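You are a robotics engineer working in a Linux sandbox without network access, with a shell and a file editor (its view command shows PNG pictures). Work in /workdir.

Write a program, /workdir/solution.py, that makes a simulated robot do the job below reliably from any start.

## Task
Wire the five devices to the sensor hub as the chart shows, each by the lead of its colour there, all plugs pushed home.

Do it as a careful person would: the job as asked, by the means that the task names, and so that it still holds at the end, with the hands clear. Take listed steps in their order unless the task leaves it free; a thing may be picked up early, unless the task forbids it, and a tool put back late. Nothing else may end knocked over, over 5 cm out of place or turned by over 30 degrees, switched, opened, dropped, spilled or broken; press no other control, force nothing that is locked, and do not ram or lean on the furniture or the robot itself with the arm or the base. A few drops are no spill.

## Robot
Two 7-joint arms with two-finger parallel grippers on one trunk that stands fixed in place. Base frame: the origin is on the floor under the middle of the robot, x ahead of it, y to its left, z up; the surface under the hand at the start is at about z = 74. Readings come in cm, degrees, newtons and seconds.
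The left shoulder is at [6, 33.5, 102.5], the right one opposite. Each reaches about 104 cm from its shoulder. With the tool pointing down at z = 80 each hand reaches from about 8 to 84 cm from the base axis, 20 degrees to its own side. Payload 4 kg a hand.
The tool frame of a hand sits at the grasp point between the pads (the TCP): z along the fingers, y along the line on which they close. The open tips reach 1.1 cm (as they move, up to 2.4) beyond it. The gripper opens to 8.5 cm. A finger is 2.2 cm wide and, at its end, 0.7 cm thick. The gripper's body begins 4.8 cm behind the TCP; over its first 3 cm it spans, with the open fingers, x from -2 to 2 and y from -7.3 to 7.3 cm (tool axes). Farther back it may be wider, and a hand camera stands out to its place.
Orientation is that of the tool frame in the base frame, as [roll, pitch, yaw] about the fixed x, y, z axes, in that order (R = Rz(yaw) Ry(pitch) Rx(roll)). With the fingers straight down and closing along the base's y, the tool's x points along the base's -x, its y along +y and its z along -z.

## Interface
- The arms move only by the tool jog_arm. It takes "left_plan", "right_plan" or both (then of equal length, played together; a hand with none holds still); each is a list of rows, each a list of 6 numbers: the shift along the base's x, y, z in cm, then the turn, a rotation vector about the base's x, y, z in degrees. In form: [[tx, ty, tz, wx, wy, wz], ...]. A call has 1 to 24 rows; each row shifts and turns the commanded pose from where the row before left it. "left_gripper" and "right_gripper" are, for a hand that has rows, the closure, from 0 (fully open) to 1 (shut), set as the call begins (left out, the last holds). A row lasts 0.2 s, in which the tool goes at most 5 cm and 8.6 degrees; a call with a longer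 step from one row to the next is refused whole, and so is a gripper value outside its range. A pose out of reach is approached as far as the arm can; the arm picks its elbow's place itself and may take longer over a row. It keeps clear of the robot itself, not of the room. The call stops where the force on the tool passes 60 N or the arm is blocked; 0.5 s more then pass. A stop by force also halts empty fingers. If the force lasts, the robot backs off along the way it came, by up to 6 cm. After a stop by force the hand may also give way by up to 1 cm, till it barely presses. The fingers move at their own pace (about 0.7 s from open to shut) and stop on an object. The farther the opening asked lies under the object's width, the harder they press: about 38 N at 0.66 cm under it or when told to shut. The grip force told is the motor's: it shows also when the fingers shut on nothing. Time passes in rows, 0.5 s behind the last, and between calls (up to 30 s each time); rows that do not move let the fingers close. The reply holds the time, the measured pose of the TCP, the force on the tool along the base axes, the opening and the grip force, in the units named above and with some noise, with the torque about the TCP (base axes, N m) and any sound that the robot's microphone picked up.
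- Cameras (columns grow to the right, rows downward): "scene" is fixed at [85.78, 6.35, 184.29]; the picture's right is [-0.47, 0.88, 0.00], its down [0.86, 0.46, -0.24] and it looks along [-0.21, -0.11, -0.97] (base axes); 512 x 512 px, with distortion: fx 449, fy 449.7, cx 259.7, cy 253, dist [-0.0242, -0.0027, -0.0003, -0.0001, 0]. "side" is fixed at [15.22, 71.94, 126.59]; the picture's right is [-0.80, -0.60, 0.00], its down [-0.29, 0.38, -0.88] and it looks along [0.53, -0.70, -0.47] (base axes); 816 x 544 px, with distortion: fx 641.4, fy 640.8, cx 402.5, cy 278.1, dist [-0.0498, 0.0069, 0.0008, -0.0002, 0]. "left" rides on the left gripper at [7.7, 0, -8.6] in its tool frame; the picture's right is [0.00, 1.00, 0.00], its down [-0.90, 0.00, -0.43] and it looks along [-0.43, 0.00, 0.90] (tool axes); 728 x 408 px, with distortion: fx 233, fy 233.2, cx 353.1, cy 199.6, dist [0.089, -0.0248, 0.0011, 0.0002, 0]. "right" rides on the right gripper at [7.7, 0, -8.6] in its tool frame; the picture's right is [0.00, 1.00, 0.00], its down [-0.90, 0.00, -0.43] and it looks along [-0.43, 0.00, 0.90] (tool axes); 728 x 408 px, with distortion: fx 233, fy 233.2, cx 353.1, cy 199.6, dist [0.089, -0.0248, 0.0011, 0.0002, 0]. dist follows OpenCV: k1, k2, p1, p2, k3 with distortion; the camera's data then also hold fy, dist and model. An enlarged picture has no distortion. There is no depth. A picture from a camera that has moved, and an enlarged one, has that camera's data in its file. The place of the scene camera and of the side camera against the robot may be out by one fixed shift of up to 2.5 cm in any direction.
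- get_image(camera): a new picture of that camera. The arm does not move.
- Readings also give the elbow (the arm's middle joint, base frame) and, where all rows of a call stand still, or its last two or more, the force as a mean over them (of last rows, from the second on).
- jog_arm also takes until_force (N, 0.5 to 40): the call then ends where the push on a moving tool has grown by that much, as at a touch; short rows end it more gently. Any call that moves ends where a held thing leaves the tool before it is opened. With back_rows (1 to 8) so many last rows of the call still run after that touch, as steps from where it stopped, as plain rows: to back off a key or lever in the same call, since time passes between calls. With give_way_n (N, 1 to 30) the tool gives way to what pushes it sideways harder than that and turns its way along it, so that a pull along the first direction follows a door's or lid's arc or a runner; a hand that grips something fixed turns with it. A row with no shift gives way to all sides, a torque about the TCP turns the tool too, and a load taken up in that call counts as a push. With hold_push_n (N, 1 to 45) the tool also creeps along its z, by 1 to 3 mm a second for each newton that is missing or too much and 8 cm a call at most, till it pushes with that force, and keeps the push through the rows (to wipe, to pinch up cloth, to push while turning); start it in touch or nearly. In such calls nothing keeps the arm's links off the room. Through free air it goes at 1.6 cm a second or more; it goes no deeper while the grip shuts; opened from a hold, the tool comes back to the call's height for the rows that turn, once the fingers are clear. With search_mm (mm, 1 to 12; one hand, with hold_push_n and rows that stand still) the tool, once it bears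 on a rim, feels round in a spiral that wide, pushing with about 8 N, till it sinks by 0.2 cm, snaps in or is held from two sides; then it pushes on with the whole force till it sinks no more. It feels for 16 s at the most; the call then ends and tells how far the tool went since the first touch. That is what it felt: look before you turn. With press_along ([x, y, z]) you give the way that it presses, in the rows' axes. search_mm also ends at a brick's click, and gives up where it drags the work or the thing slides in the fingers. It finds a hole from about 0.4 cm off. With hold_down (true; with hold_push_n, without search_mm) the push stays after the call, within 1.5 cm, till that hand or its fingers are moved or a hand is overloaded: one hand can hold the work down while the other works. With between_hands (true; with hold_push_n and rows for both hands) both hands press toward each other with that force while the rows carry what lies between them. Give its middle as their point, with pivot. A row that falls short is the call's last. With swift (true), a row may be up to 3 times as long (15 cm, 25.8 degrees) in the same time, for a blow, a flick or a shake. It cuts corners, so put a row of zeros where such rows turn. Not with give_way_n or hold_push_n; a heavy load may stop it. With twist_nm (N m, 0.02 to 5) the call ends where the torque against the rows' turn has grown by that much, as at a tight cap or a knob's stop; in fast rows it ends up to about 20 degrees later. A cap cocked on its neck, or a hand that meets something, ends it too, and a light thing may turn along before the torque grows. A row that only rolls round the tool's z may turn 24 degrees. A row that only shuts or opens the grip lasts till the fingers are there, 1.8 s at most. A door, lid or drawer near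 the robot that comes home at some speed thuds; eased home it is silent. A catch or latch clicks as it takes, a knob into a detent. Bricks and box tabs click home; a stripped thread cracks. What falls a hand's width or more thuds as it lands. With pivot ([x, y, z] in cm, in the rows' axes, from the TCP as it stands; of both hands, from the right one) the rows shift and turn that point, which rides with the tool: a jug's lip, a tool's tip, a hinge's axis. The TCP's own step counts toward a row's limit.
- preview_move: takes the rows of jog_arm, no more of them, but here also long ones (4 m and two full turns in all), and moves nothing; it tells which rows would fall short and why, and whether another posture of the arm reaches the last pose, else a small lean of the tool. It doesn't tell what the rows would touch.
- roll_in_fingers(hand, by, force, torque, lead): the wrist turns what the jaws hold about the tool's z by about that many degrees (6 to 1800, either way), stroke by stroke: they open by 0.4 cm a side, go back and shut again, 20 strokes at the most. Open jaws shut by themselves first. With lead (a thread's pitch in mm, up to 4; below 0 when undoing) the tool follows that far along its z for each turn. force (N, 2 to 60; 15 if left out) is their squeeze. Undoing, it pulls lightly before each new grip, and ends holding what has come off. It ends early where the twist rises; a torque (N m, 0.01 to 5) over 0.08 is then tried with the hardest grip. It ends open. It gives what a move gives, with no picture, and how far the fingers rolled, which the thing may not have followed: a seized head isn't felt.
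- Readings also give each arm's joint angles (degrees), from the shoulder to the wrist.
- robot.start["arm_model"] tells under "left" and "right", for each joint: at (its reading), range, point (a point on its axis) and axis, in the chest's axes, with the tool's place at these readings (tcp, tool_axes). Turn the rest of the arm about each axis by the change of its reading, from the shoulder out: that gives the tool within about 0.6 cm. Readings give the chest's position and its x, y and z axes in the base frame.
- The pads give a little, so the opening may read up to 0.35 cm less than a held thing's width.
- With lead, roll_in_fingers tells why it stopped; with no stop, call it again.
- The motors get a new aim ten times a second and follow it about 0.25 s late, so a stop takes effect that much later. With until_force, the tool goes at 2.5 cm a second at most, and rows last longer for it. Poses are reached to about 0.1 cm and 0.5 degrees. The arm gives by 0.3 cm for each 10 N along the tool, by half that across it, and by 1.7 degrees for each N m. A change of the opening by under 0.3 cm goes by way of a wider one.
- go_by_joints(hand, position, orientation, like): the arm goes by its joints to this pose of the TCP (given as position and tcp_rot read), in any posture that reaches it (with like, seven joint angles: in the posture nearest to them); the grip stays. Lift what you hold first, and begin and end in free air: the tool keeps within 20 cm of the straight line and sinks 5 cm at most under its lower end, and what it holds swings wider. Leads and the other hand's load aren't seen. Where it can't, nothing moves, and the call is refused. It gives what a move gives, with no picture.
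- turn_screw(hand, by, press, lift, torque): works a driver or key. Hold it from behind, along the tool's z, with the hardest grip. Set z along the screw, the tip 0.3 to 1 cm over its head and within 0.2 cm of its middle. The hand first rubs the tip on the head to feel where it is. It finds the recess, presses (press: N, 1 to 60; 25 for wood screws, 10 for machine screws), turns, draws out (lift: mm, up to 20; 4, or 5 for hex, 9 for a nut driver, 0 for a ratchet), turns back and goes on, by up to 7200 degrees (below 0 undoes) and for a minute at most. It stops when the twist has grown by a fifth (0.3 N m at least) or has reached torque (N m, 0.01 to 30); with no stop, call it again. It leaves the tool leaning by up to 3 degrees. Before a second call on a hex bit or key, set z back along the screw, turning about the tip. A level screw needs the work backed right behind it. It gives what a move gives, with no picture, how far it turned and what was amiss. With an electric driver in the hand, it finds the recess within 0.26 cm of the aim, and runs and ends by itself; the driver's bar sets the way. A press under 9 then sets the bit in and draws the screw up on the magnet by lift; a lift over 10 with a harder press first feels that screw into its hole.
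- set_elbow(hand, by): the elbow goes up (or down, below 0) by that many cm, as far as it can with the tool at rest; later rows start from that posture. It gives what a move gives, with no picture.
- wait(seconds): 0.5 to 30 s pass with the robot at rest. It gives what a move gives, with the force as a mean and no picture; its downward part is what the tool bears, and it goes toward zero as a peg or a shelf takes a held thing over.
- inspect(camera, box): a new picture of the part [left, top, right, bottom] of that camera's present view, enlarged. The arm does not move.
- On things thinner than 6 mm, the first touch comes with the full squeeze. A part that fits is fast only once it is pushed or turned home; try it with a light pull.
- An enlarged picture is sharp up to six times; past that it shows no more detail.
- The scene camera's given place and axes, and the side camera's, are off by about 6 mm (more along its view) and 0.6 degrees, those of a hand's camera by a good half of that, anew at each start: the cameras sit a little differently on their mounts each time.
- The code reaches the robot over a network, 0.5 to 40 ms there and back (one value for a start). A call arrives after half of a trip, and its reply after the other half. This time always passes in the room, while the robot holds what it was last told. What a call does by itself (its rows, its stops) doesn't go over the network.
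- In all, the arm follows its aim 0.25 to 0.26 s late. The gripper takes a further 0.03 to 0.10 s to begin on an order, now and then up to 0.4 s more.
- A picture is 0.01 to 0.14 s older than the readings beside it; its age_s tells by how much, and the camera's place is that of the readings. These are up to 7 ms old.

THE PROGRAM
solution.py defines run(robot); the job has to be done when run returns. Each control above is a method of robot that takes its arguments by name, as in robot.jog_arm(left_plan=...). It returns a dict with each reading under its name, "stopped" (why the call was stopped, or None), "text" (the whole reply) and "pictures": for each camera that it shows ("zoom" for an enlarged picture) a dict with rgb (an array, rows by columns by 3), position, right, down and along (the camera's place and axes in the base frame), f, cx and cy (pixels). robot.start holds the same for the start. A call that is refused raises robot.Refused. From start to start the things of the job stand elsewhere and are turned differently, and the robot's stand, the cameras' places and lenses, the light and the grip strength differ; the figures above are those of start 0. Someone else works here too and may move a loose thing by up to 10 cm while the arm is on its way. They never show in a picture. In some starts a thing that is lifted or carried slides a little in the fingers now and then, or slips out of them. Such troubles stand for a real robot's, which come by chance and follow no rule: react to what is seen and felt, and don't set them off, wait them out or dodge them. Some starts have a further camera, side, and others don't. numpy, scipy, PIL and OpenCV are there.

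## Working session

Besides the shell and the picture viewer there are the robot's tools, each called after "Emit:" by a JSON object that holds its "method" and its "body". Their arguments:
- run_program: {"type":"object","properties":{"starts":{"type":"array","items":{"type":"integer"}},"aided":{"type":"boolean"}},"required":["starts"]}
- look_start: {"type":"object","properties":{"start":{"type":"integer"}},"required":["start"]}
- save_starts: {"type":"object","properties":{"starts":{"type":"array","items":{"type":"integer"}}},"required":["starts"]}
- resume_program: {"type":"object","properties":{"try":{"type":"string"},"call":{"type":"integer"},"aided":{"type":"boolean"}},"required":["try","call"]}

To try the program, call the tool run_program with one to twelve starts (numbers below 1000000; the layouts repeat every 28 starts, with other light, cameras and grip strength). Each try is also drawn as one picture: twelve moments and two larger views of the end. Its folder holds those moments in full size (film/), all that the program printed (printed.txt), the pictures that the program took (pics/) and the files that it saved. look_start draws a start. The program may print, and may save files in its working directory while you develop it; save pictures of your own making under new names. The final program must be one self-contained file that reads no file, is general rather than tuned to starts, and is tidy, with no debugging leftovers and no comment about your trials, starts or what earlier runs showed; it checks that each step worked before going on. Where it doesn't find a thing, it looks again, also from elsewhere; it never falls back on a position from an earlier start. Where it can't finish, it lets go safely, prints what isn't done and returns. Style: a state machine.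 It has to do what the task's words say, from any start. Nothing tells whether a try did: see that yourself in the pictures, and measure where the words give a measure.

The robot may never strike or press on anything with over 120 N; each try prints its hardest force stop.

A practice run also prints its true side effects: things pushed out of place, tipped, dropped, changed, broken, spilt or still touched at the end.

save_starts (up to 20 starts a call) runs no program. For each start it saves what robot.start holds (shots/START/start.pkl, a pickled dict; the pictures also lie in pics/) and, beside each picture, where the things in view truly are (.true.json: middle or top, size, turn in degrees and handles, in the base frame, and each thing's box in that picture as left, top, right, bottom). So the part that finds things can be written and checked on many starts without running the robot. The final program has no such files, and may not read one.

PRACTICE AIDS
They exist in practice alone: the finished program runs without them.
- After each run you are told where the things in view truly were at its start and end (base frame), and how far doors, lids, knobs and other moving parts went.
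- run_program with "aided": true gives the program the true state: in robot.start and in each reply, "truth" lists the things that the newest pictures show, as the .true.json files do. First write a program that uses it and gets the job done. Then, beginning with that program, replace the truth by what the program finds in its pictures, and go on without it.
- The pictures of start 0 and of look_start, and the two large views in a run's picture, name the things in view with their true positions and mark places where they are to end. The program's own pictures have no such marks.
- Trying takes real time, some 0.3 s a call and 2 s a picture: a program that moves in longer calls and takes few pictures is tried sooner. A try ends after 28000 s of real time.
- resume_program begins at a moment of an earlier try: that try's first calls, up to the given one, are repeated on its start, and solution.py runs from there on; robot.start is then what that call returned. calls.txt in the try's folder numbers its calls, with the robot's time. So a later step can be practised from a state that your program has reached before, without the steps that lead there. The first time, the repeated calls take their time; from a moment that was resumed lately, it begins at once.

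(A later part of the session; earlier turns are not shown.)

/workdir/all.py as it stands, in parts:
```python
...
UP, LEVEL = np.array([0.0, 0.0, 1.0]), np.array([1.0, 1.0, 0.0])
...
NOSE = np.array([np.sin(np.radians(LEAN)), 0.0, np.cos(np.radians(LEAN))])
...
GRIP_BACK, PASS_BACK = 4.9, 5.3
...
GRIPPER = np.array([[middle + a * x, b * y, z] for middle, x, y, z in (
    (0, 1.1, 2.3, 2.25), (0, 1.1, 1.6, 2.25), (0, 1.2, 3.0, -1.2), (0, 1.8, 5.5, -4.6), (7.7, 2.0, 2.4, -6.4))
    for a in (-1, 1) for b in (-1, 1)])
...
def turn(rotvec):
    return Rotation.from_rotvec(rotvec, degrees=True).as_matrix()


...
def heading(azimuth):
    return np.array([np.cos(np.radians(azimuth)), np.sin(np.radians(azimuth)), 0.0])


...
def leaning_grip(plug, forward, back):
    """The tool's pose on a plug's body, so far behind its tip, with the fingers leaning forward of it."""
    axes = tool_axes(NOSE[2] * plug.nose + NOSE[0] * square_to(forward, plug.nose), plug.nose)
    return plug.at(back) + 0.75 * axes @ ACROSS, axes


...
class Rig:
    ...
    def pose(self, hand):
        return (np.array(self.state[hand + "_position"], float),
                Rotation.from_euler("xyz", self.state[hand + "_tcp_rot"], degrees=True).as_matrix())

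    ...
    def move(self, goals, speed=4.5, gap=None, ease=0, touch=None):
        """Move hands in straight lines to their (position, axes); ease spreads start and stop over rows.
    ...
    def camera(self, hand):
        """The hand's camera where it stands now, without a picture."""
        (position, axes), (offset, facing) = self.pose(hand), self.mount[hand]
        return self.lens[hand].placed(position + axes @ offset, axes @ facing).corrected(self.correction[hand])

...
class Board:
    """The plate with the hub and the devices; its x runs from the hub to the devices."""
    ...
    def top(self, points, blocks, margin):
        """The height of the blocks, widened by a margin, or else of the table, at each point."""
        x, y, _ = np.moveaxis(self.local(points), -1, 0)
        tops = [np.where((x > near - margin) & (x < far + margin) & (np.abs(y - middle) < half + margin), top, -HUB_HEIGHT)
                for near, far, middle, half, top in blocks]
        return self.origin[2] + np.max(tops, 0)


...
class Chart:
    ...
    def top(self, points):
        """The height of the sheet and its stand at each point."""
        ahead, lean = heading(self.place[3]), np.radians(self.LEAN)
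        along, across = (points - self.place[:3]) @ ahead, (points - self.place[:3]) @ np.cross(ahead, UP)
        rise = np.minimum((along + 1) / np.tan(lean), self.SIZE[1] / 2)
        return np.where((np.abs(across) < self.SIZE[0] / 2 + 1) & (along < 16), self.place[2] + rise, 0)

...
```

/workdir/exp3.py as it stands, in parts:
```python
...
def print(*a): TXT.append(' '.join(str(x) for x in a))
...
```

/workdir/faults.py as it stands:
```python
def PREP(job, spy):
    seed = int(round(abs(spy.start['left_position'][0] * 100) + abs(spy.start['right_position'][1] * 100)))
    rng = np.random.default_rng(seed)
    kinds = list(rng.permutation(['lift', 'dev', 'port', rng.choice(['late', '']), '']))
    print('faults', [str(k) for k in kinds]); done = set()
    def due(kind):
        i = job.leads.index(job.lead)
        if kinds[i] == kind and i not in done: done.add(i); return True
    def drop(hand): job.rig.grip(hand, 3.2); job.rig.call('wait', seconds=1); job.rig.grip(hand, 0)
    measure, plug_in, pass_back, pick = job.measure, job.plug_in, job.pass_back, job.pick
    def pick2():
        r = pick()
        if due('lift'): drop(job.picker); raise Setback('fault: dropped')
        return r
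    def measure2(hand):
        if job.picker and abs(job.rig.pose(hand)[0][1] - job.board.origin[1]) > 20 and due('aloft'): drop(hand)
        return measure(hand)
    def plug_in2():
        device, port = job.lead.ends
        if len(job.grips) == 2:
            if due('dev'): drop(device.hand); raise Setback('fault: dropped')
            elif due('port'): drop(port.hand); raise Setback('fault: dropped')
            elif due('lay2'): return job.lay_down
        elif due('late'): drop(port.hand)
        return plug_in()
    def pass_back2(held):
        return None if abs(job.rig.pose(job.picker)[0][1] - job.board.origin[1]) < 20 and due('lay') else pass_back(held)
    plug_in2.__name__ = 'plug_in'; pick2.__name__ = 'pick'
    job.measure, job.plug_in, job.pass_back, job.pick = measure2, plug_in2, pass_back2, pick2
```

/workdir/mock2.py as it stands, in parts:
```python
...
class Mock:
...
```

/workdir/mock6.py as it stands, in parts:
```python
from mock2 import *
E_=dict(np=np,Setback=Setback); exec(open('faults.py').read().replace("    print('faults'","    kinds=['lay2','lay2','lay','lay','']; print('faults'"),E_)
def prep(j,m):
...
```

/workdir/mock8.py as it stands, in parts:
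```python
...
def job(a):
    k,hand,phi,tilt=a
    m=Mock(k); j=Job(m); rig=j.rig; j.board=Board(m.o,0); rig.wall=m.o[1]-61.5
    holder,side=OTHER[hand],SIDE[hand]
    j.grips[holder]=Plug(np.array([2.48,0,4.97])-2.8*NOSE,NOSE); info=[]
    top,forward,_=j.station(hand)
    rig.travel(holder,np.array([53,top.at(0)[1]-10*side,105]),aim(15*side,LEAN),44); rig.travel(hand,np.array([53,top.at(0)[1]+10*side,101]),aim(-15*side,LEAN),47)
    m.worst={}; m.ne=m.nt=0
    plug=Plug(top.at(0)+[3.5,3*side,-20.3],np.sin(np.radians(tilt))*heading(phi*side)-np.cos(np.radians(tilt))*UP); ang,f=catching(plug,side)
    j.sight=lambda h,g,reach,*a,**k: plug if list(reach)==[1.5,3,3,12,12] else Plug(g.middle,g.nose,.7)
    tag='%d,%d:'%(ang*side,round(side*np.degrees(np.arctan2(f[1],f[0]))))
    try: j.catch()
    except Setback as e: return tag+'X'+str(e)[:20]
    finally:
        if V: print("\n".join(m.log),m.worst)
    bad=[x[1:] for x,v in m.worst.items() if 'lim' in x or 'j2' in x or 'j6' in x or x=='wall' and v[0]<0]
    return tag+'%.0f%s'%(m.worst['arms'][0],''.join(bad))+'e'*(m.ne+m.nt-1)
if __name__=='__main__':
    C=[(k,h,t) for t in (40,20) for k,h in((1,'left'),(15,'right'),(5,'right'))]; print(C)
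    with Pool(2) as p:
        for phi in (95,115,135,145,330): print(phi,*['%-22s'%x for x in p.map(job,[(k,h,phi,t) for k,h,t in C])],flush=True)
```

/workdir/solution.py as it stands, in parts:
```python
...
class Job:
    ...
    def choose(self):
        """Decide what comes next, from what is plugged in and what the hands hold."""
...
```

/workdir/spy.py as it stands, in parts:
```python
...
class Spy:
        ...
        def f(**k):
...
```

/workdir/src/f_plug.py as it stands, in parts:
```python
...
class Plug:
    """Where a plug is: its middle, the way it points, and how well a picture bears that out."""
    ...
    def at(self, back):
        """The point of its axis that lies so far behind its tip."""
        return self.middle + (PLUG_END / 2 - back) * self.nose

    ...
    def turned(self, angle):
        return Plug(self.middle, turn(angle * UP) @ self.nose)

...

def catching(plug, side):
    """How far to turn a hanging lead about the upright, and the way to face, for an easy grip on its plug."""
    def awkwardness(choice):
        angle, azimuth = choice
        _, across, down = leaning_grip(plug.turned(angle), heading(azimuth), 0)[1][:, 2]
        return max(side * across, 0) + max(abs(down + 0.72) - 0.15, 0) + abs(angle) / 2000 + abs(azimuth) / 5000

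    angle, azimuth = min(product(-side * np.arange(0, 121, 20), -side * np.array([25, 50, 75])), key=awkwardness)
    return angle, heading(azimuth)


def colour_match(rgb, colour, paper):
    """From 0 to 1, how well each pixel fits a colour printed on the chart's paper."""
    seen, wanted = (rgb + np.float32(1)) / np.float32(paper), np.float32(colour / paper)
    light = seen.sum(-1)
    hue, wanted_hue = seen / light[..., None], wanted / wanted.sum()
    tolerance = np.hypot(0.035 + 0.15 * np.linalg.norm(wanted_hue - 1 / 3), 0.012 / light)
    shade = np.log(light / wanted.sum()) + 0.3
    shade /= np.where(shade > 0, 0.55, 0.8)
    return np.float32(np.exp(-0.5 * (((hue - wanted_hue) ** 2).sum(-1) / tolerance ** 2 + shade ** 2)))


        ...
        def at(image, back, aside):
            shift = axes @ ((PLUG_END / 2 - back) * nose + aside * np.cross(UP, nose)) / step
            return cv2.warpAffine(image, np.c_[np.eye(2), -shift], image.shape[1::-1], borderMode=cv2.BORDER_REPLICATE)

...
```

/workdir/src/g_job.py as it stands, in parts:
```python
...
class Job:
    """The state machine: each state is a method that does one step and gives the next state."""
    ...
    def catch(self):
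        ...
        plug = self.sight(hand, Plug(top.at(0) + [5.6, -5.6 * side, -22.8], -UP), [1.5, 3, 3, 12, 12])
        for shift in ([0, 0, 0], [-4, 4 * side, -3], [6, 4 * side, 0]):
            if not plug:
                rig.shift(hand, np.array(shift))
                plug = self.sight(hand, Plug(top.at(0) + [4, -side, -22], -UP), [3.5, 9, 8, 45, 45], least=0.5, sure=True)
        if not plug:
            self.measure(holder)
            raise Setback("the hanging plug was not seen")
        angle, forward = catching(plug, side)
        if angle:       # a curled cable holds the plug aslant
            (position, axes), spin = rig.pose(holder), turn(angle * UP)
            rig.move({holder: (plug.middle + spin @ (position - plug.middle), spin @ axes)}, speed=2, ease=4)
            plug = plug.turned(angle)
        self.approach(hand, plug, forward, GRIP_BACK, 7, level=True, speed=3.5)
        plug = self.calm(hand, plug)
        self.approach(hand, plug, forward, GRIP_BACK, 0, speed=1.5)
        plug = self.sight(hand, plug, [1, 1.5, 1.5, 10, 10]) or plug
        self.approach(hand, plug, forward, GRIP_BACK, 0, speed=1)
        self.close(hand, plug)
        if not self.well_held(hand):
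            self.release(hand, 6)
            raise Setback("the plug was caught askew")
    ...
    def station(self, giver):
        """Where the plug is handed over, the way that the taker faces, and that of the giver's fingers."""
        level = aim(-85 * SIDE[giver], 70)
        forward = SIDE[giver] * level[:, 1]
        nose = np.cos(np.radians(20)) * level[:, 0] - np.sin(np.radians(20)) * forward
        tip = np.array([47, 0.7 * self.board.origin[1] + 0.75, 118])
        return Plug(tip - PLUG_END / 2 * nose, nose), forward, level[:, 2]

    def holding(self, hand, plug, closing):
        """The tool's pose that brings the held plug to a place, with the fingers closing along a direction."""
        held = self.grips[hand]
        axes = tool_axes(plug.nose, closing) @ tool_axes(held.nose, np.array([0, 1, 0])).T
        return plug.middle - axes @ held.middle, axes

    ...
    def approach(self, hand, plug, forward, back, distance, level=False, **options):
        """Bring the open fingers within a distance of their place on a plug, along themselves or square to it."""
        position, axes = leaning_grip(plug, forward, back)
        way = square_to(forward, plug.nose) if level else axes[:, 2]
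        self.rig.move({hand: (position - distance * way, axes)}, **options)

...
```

```bash
cd /workdir; python3 - <<'E'
s=open('src/f_plug.py').read()
a=s.index('def catching('); b=s.index('def colour_match')
s=s[:a]+'''def catching(plug, side, obstacle):
    """How far to turn a hanging lead about the upright, and the way to face, for an easy grip on its plug.

    The obstacle is a point of the holding hand, which turns along and has to stay clear of the wrist.
    """
    def awkwardness(choice):
        angle, azimuth = choice
        position, axes = leaning_grip(plug.turned(angle), heading(azimuth), GRIP_BACK)
        wrist = position - np.outer([13, 19, 25], axes[:, 2]) - plug.middle
        room = np.linalg.norm(wrist - turn(angle * UP) @ (obstacle - plug.middle), axis=1).min()
        lacks = [(14 - room) / 20, side * axes[1, 2], axes[2, 2] + 0.5]
        return np.maximum(lacks, 0).sum() + abs(angle) / 2000 + abs(azimuth) / 5000

    angle, azimuth = min(product(-side * np.arange(0, 121, 20), -side * np.array([25, 50, 75])), key=awkwardness)
    return angle, heading(azimuth)


'''+s[b:]
open('src/f_plug.py','w').write(s)
s=open('src/g_job.py').read()
a=s.index("        angle, forward = catching("); b=s.index("        self.approach(hand, plug, forward, GRIP_BACK, 7")
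s=s[:a]+'''        angle, forward = catching(plug, side, rig.camera(holder).position)
        if angle:       # a curled cable holds the plug aslant
            (position, axes), spin, plug = rig.pose(holder), turn(angle * UP), plug.turned(angle)
            self.approach(hand, plug, forward, GRIP_BACK, 11, level=True, speed=3.5)
            rig.move({holder: (plug.middle + spin @ (position - plug.middle), spin @ axes)}, speed=2, ease=4)
'''+s[b:]
open('src/g_job.py','w').write(s)
s=open('mock8.py').read()
s=s.replace("ang,f=catching(plug,side)","g=j.holding(holder,top,np.cross(forward,top.nose)); ang,f=catching(plug,side,g[0]+g[1]@[7.7,0,-8.6])")
s=s.replace("(95,115,135,145,330)","(20,55,80,95,115,135,150,180,220,280,330)")
open('mock8.py','w').write(s)
E
python3 mock8.py
```

```text
[(1, 'left', 40), (15, 'right', 40), (5, 'right', 40), (1, 'left', 20), (15, 'right', 20), (5, 'right', 20)]
20 0,-50:10               0,-50:10e              0,-50:10lim4e          0,-25:10               0,-25:10e              0,-25:10e             
55 -20,-50:10             -20,-50:10e            -20,-50:10e            0,-25:7                0,-25:7e               0,-25:7e              
80 -40,-50:7              -40,-50:7e             -40,-50:7e             0,-75:5                0,-75:5ee              0,-75:5e              
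95 -60,-50:6              -60,-50:7e             -60,-50:6e             0,-75:4lim7            0,-75:4lim7ee          0,-75:4lim7e          
115 0,-75:1                0,-75:1e               0,-75:1e               0,-75:6lim7            0,-75:6lim7ee          0,-75:6lim7e          
135 0,-75:6                0,-75:6e               0,-75:6e               0,-50:4                0,-50:4e               0,-50:4e              
150 0,-50:6                0,-50:6e               0,-50:6ee              0,-50:6                0,-50:6e               0,-50:6e              
180 0,-25:8                0,-25:8e               0,-25:8e               0,-25:5                0,-25:5e               0,-25:5e              
220 0,-25:10               0,-25:8lim7ee          0,-25:8lim7eee         0,-25:10               0,-25:10ee             0,-25:10ee            
280 -20,-25:10lim4         -20,-25:10alleeee      -20,-25:9j6lim4eee     0,-25:10               0,-25:10e              0,-25:10e             
330 -60,-25:10lim4         -60,-25:10lim4eeee     -60,-25:10lim4eeee     0,-25:10               0,-25:10e              0,-25:10lim4e         
```

```bash
cd /workdir; python3 - <<'E'
s=open('src/f_plug.py').read()
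s=s.replace("def catching(plug, side, obstacle):","def catching(plug, side, holder):")
s=s.replace("    The obstacle is a point of the holding hand, which turns along and has to stay clear of the wrist.\n    \"\"\"\n","    The holding hand, whose pose is given, turns along and has to stay clear of the catching wrist.\n    \"\"\"\n    obstacles = holder[0] - plug.middle + GRIPPER @ holder[1].T\n\n")
s=s.replace("room = np.linalg.norm(wrist - turn(angle * UP) @ (obstacle - plug.middle), axis=1).min()","room = np.linalg.norm(wrist[:, None] - obstacles @ turn(angle * UP).T, axis=2).min()")
s=s.replace("(14 - room) / 20","(11 - room) / 20")
open('src/f_plug.py','w').write(s)
s=open('src/g_job.py').read()
s=s.replace("catching(plug, side, rig.camera(holder).position)","catching(plug, side, rig.pose(holder))")
open('src/g_job.py','w').write(s)
s=open('mock8.py').read()
s=s.replace("g[0]+g[1]@[7.7,0,-8.6]","g").replace("for t in (40,20) for k,h in((1,'left'),(15,'right'),(5,'right'))","for t in (45,35,20) for k,h in((1,'left'),(15,'right'))")
open('mock8.py','w').write(s)
E
python3 mock8.py; python3 - <<'E'
from mock2 import *
m=Mock(1); j=Job(m); j.board=Board(m.o,0); j.grips['right']=Plug(np.array([2.48,0,4.97])-2.8*NOSE,NOSE); top,forward,_=j.station('left'); g=j.holding('right',top,np.cross(forward,top.nose))
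for off in ([5.6,-5.6,-22.8],[4.5,-4,-22],[5.6,-7,-24]):
  for tilt in (3,6,10): print(off,tilt,[(int(a),round(np.degrees(np.arctan2(f[1],f[0])))) for a,f in (catching(Plug(top.at(0)+off,np.sin(np.radians(tilt))*heading(p)-np.cos(np.radians(tilt))*UP),1,g) for p in range(0,360,45))])
E
```

```text
[(1, 'left', 45), (15, 'right', 45), (1, 'left', 35), (15, 'right', 35), (1, 'left', 20), (15, 'right', 20)]
20 0,-75:10               0,-75:10e              0,-50:10               0,-50:10e              0,-25:10               0,-25:10e             
55 -20,-50:10             -20,-50:10e            0,-50:6                0,-50:6e               0,-25:7                0,-25:7e              
80 -40,-50:7              -40,-50:8e             -40,-25:7              -40,-25:7e             -60,-25:6              -60,-25:6e            
95 -60,-50:6              -60,-50:7e             -60,-25:6              -60,-25:6e             -60,-25:4              -60,-25:4e            
115 -80,-50:6ee            -80,-50:7e             -80,-25:5ee            -80,-25:6e             -80,-25:4ee            -80,-25:5e            
135 0,-75:6lim6            0,-75:6lim6e           -100,-25:7lim6ee       -100,-25:8eee          -100,-25:6lim6ee       -100,-25:6eee         
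150 0,-75:6lim6            0,-75:9lim6lim4e       0,-75:6                0,-75:6e               0,-75:6                0,-75:6e              
180 0,-25:9                0,-25:9e               0,-50:10               0,-50:10lim7ee         0,-50:10               0,-50:9lim7eee        
220 0,-25:10               0,-25:8lim7ee          0,-25:10               0,-25:9lim7eeee        0,-25:10               0,-25:10ee            
280 -20,-25:10lim4         -20,-25:10allj6lim4eeee 0,-25:10lim4           0,-25:10eeee           0,-25:10               0,-25:10e             
330 -80,-25:10ee           -80,-25:10j6eeee       -60,-25:10lim4         -60,-25:10lim4eeee     0,-25:10               0,-25:10e             
[5.6, -5.6, -22.8] 3 [(0, -25), (-60, -25), (-60, -25), (-60, -25), (-80, -25), (-80, -25), (-100, -25), (0, -25)]
[5.6, -5.6, -22.8] 6 [(0, -25), (-60, -25), (-60, -25), (-60, -25), (-80, -25), (0, -75), (0, -75), (0, -25)]
[5.6, -5.6, -22.8] 10 [(0, -25), (-40, -25), (-40, -25), (-60, -25), (-80, -25), (0, -75), (0, -50), (0, -25)]
[4.5, -4, -22] 3 [(-20, -50), (-60, -25), (-60, -25), (-80, -25), (-100, -25), (0, -75), (0, -75), (0, -25)]
[4.5, -4, -22] 6 [(0, -25), (-60, -25), (-60, -25), (-80, -25), (-100, -25), (0, -75), (0, -50), (0, -25)]
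[4.5, -4, -22] 10 [(0, -25), (-40, -25), (-60, -25), (-80, -25), (-100, -25), (0, -75), (0, -25), (0, -25)]
[5.6, -7, -24] 3 [(0, -25), (-40, -25), (-40, -25), (-60, -25), (-60, -25), (-60, -25), (-60, -25), (0, -25)]
[5.6, -7, -24] 6 [(0, -25), (0, -25), (-40, -25), (-60, -25), (-80, -25), (-80, -25), (0, -75), (0, -25)]
[5.6, -7, -24] 10 [(0, -25), (0, -25), (-40, -25), (-60, -25), (-80, -25), (0, -75), (0, -25), (0, -25)]
```

```bash
cd /workdir; python3 - <<'E'
s=open('src/f_plug.py').read()
s=s.replace("    obstacles = holder[0]","    if plug.nose[2] < -0.97:\n        return 0, heading(-25 * side)\n    obstacles = holder[0]")
s=s.replace("-side * np.array([25, 50, 75])","-side * np.array([25, 50])")
open('src/f_plug.py','w').write(s)
s=open('faults.py').read()
s=s.replace("    print('faults'","    kinds = [rng.choice(['late', 'port']), 'port', 'dev', '', '']; choose = job.choose\n    def choose2(): job.leads = job.leads[:3]; return choose()\n    job.choose = choose2\n    print('faults'")
open('faults3.py','w').write(s)
E
sed -i 's/(20,55,80,95,115,135,150,180,220,280,330)/(20,135,150,165)/' mock8.py; python3 mock8.py; cat src/*.py spy.py faults3.py > solution.py; python3 mock2.py 0 5
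```

```text
[(1, 'left', 45), (15, 'right', 45), (1, 'left', 35), (15, 'right', 35), (1, 'left', 20), (15, 'right', 20)]
20 0,-50:10lim4           0,-50:10e              0,-50:10               0,-50:10e              0,-25:10               0,-25:10e             
135 -100,-50:7lim6ee       -100,-50:8eee          -100,-25:7lim6ee       -100,-25:8eee          -100,-25:6lim6ee       -100,-25:6eee         
150 0,-50:6lim7e           0,-50:6lim7ee          -100,-50:4lim6ee       -100,-50:5eee          -100,-25:4lim6ee       -100,-25:4eee         
165 0,-50:9                0,-50:9e               0,-50:9                0,-50:9e               0,-50:9                0,-50:9ee             
0 [53. -3.] t 530 elb 3 go 17 l-speed=-90.9(plug_in:1047) r-speed=-126.8(seek:927) wall=2.5(pick:944) arms=2.5(catch:1018) parts=2513.0(catch:1018) travelz=19.8(plug_in:1040) cable=12.2(catch:1002) 
5 [58.  2.] t 546 elb 5 go 18 wall=0.6(survey:888) arms=2.5(catch:1021) parts=2413.0(catch:1018) travelz=21.0(catch:1002) l-speed=-90.3(seek:927) r-speed=-78.3(plug_in:1036) cable=12.2(catch:1002) nudge=-1.2(pick:954) lj6=5.3(plug_in:1040) 
```

Emit:
{"method": "run_program", "body": {"starts": [52,55,57,58], "aided": true}}

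```text
start 52: the program ran to its end; ended at 532 s after 331 calls; force stops 0; side effects: none; picture: runs/030_start52/film.png
truly, at the start (base frame, cm): grey lead middle [69.5, -26.2, 74.3]; grey plug middle [52.3, -28.8, 74.7], turned -159.0 degrees; grey plug middle [86.7, -23.6, 74.7], turned -156.0 degrees; black lead middle [82.5, -38.2, 74.3]; black plug middle [65.3, -41.1, 74.7], turned -114.0 degrees; black plug middle [99.6, -35.3, 74.7], turned -126.0 degrees; yellow lead middle [75.8, 35.0, 74.3]; yellow plug middle [58.4, 35.5, 74.7], turned -171.0 degrees; yellow plug middle [93.1, 33.3, 74.7], turned -179.0 degrees; green lead middle [71.4, -37.5, 74.4]; green plug middle [54.1, -36.4, 74.7], turned -123.0 degrees; green plug middle [88.8, -38.5, 74.8], turned -2.0 degrees; orange lead middle [76.6, 36.2, 74.7]; orange plug middle [60.2, 30.4, 74.7], turned 112.0 degrees; orange plug middle [93.7, 39.6, 74.7], turned -80.0 degrees
truly, at the end (base frame, cm): grey lead middle [69.5, -26.2, 74.3]; grey plug middle [52.3, -28.8, 74.7], turned -159.0 degrees; grey plug middle [86.7, -23.6, 74.7], turned -156.0 degrees; black lead middle [64.4, 14.4, 88.4]; black plug middle [67.9, 12.5, 82.0], turned 54.0 degrees; black plug middle [57.9, 10.9, 79.8], turned -21.0 degrees; yellow lead middle [65.2, -3.0, 82.5]; yellow plug middle [57.9, -5.9, 79.8], turned -135.0 degrees; yellow plug middle [67.9, 2.5, 80.6], turned -19.0 degrees; green lead middle [65.1, 2.4, 84.3]; green plug middle [57.8, 6.7, 79.8], turned 96.0 degrees; green plug middle [67.9, -7.5, 81.2], turned 9.0 degrees; orange lead middle [70.7, 34.7, 74.5]; orange plug middle [54.0, 29.9, 74.7], turned 105.0 degrees; orange plug middle [87.7, 38.4, 74.7], turned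 -77.0 degrees; wiring chart middle [91.9, 3.6, 87.3], turned -72.0 degrees
0 0 faults ['late', 'port', 'dev', '', '']
77 117 plug_in: the plug has left the right hand
180 284 plug_in: fault: dropped
275 442 plug_in: fault: dropped
331 527 end: filled 6 setbacks 3

start 55: the program ran to its end; ended at 509 s after 320 calls; force stops 0; side effects: none; picture: runs/030_start55/film.png
truly, at the start (base frame, cm): grey lead middle [53.6, -16.9, 74.4]; grey plug middle [36.3, -16.0, 74.7], turned -108.0 degrees; grey plug middle [70.6, -19.2, 74.8], turned -14.0 degrees; black lead middle [55.2, -30.4, 74.3]; black plug middle [37.8, -31.3, 74.7], turned -164.0 degrees; black plug middle [72.6, -29.6, 74.7], turned -164.0 degrees; yellow lead middle [54.3, 44.9, 74.3]; yellow plug middle [36.9, 45.1, 74.7], turned -169.0 degrees; yellow plug middle [71.7, 44.6, 74.7], turned -159.0 degrees; green lead middle [64.2, -16.8, 74.4]; green plug middle [46.9, -14.7, 74.8], turned -4.0 degrees; green plug middle [81.4, -19.3, 74.7], turned -118.0 degrees; orange lead middle [64.0, 49.4, 74.3]; orange plug middle [46.7, 47.3, 74.7], turned -161.0 degrees; orange plug middle [81.3, 51.5, 74.7], turned -151.0 degrees; wiring chart middle [75.6, 9.3, 87.3], turned -82.0 degrees
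truly, at the end (base frame, cm): grey lead middle [53.3, -15.7, 74.3]; grey plug middle [36.0, -16.7, 74.7], turned 171.0 degrees; grey plug middle [70.6, -14.7, 74.7], turned -148.0 degrees; black lead middle [47.8, 25.7, 87.9]; black plug middle [52.9, 22.5, 82.0], turned 106.0 degrees; black plug middle [42.9, 20.9, 79.8], turned -7.0 degrees; yellow lead middle [48.5, 8.1, 81.9]; yellow plug middle [42.9, 4.1, 79.8], turned -132.0 degrees; yellow plug middle [52.9, 12.5, 80.6], turned -36.0 degrees; green lead middle [50.8, 11.3, 84.2]; green plug middle [42.9, 16.7, 79.8], turned 109.0 degrees; green plug middle [52.9, 2.5, 81.2], turned 5.0 degrees; orange lead middle [64.0, 49.4, 74.3]; orange plug middle [46.7, 47.3, 74.7], turned -177.0 degrees; orange plug middle [81.3, 51.5, 74.7], turned -169.0 degrees; wiring chart middle [75.6, 9.3, 87.3], turned -82.0 degrees
0 0 faults ['port', 'port', 'dev', '', '']
65 98 plug_in: fault: dropped
165 265 plug_in: fault: dropped
263 424 plug_in: fault: dropped
320 504 end: filled 6 setbacks 3

start 57: the program ran to its end; ended at 508 s after 308 calls; force stops 0; side effects: none; picture: runs/030_start57/film.png
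truly, at the start (base frame, cm): grey lead middle [57.5, -36.5, 74.3]; grey plug middle [40.1, -36.3, 74.7], turned -169.0 degrees; grey plug middle [74.9, -36.8, 74.7], turned -166.0 degrees; black lead middle [55.6, -56.5, 74.3]; black plug middle [38.5, -60.1, 74.7], turned -155.0 degrees; black plug middle [72.6, -52.9, 74.7], turned -154.0 degrees; yellow lead middle [66.7, 23.7, 74.3]; yellow plug middle [49.4, 23.0, 74.7], turned -134.0 degrees; yellow plug middle [84.1, 24.5, 74.7], turned -125.0 degrees; green lead middle [71.4, -41.2, 74.3]; green plug middle [54.1, -42.9, 74.7], turned -161.0 degrees; green plug middle [88.8, -39.5, 74.7], turned -161.0 degrees; orange lead middle [70.4, 20.4, 74.5]; orange plug middle [56.3, 29.9, 74.8], turned -72.0 degrees; orange plug middle [86.9, 16.8, 74.7], turned -170.0 degrees; wiring chart middle [80.2, -11.1, 87.3], turned -86.0 degrees
truly, at the end (base frame, cm): grey lead middle [57.5, -36.5, 74.3]; grey plug middle [40.1, -36.3, 74.7], turned -171.0 degrees; grey plug middle [74.9, -36.8, 74.7], turned -166.0 degrees; black lead middle [53.1, 5.4, 87.9]; black plug middle [57.9, 2.5, 82.0], turned 58.0 degrees; black plug middle [47.8, 0.9, 79.8], turned -8.0 degrees; yellow lead middle [53.5, -12.1, 82.1]; yellow plug middle [47.9, -15.9, 79.8], turned -140.0 degrees; yellow plug middle [57.9, -7.5, 80.6], turned -52.0 degrees; green lead middle [54.6, -8.2, 87.8]; green plug middle [47.9, -3.4, 79.8], turned 117.0 degrees; green plug middle [57.9, -17.5, 81.3], turned 7.0 degrees; orange lead middle [65.6, 23.7, 74.3]; orange plug middle [50.7, 32.2, 74.7], turned 143.0 degrees; orange plug middle [82.1, 18.4, 74.7], turned -158.0 degrees; wiring chart middle [80.2, -11.1, 87.3], turned -86.0 degrees
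0 0 faults ['port', 'port', 'dev', '', '']
63 107 plug_in: fault: dropped
156 260 plug_in: fault: dropped
250 411 plug_in: fault: dropped
308 503 end: filled 6 setbacks 3

start 58: the program ran to its end; ended at 532 s after 341 calls; force stops 0; side effects: none; picture: runs/030_start58/film.png
truly, at the start (base frame, cm): grey lead middle [70.6, -22.8, 74.3]; grey plug middle [53.2, -22.2, 74.7], turned -170.0 degrees; grey plug middle [88.0, -23.4, 74.7], turned -167.0 degrees; black lead middle [75.2, -36.3, 74.3]; black plug middle [58.0, -38.8, 74.7], turned -158.0 degrees; black plug middle [92.4, -33.7, 74.7], turned -158.0 degrees; yellow lead middle [72.1, 34.8, 74.3]; yellow plug middle [54.7, 35.6, 74.7], turned -170.0 degrees; yellow plug middle [89.5, 34.0, 74.7], turned -161.0 degrees; green lead middle [71.7, -30.8, 74.3]; green plug middle [54.3, -31.6, 74.7], turned -164.0 degrees; green plug middle [89.1, -29.9, 74.7], turned -164.0 degrees; orange lead middle [66.9, 48.1, 74.3]; orange plug middle [49.5, 48.7, 74.7], turned -169.0 degrees; orange plug middle [84.3, 47.6, 74.7], turned -160.0 degrees; wiring chart middle [80.3, 8.5, 87.3], turned -97.0 degrees
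truly, at the end (base frame, cm): grey lead middle [70.6, -22.8, 74.3]; grey plug middle [53.2, -22.2, 74.7], turned -170.0 degrees; grey plug middle [88.0, -23.4, 74.7], turned -167.0 degrees; black lead middle [58.5, 21.0, 87.3]; black plug middle [62.9, 17.5, 82.0], turned 83.0 degrees; black plug middle [52.9, 15.9, 79.8], turned -12.0 degrees; yellow lead middle [60.3, 2.0, 82.3]; yellow plug middle [52.9, -0.9, 79.8], turned -128.0 degrees; yellow plug middle [62.9, 7.5, 80.6], turned -38.0 degrees; green lead middle [57.9, 6.3, 88.2]; green plug middle [52.9, 11.7, 79.8], turned 106.0 degrees; green plug middle [62.9, -2.5, 81.2], turned 21.0 degrees; orange lead middle [66.9, 48.1, 74.3]; orange plug middle [49.5, 48.7, 74.7], turned -169.0 degrees; orange plug middle [84.3, 47.6, 74.7], turned -160.0 degrees; wiring chart middle [80.3, 8.5, 87.3], turned -97.0 degrees
0 0 faults ['late', 'port', 'dev', '', '']
86 128 plug_in: the plug has left the right hand
189 291 plug_in: fault: dropped
284 449 plug_in: fault: dropped
341 526 end: filled 6 setbacks 3
```

```bash
cd /workdir; grep -n "def catching" -A22 src/f_plug.py; sed -n '/def catch(self)/,/def plug_in/p' src/g_job.py
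```

```text
30:def catching(plug, side, holder):
31-    """How far to turn a hanging lead about the upright, and the way to face, for an easy grip on its plug.
32-
33-    The holding hand, whose pose is given, turns along and has to stay clear of the catching wrist.
34-    """
35-    if plug.nose[2] < -0.97:
36-        return 0, heading(-25 * side)
37-    obstacles = holder[0] - plug.middle + GRIPPER @ holder[1].T
38-
39-    def awkwardness(choice):
40-        angle, azimuth = choice
41-        position, axes = leaning_grip(plug.turned(angle), heading(azimuth), GRIP_BACK)
42-        wrist = position - np.outer([13, 19, 25], axes[:, 2]) - plug.middle
43-        room = np.linalg.norm(wrist[:, None] - obstacles @ turn(angle * UP).T, axis=2).min()
44-        lacks = [(11 - room) / 20, side * axes[1, 2], axes[2, 2] + 0.5]
45-        return np.maximum(lacks, 0).sum() + abs(angle) / 2000 + abs(azimuth) / 5000
46-
47-    angle, azimuth = min(product(-side * np.arange(0, 121, 20), -side * np.array([25, 50])), key=awkwardness)
48-    return angle, heading(azimuth)
49-
50-
51-def colour_match(rgb, colour, paper):
52-    """From 0 to 1, how well each pixel fits a colour printed on the chart's paper."""
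    def catch(self):
        """Hold the lead up by one plug and take the hanging one with the free hand."""
        rig, (holder,) = self.rig, self.grips
        hand, side = OTHER[holder], -SIDE[holder]
        top, forward, _ = self.station(hand)
        goal = self.holding(holder, top, np.cross(forward, top.nose))
        if not near(rig.pose(holder), goal, 3, 20):
            self.rest(hand)
            rig.shift(holder, max(112 - rig.pose(holder)[0][2], 0) * UP, speed=2, ease=2)
            rig.reach({holder: goal}, speed=2, ease=4)
        rig.grip(hand, 6)
        rig.travel(hand, np.array([51, top.at(0)[1] + 10 * side, 103]), aim(-15 * side, LEAN - 5), 47)
        plug = self.sight(hand, Plug(top.at(0) + [5.6, -5.6 * side, -22.8], -UP), [1.5, 3, 3, 12, 12])
        for shift in ([0, 0, 0], [-4, 4 * side, -3], [6, 4 * side, 0]):
            if not plug:
                rig.shift(hand, np.array(shift))
                plug = self.sight(hand, Plug(top.at(0) + [4, -side, -22], -UP), [3.5, 9, 8, 45, 45], least=0.5, sure=True)
        if not plug:
            self.measure(holder)
            raise Setback("the hanging plug was not seen")
        angle, forward = catching(plug, side, rig.pose(holder))
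        if angle:       # a curled cable holds the plug aslant
            (position, axes), spin, plug = rig.pose(holder), turn(angle * UP), plug.turned(angle)
            self.approach(hand, plug, forward, GRIP_BACK, 11, level=True, speed=3.5)
            rig.move({holder: (plug.middle + spin @ (position - plug.middle), spin @ axes)}, speed=2, ease=4)
        self.approach(hand, plug, forward, GRIP_BACK, 7, level=True, speed=3.5)
        plug = self.calm(hand, plug)
        self.approach(hand, plug, forward, GRIP_BACK, 0, speed=1.5)
        plug = self.sight(hand, plug, [1, 1.5, 1.5, 10, 10]) or plug
        self.approach(hand, plug, forward, GRIP_BACK, 0, speed=1)
        self.close(hand, plug)
        if not self.well_held(hand):
            self.release(hand, 6)
            raise Setback("the plug was caught askew")
        if angle:
            rig.move({holder: goal}, speed=2)
        rig.move({h: (np.array([53, top.at(0)[1] + 10 * SIDE[h], z]), aim(-15 * SIDE[h], LEAN))
                  for h, z in ((hand, 101), (holder, 105))})
        return self.choose

    def plug_in(self):
```

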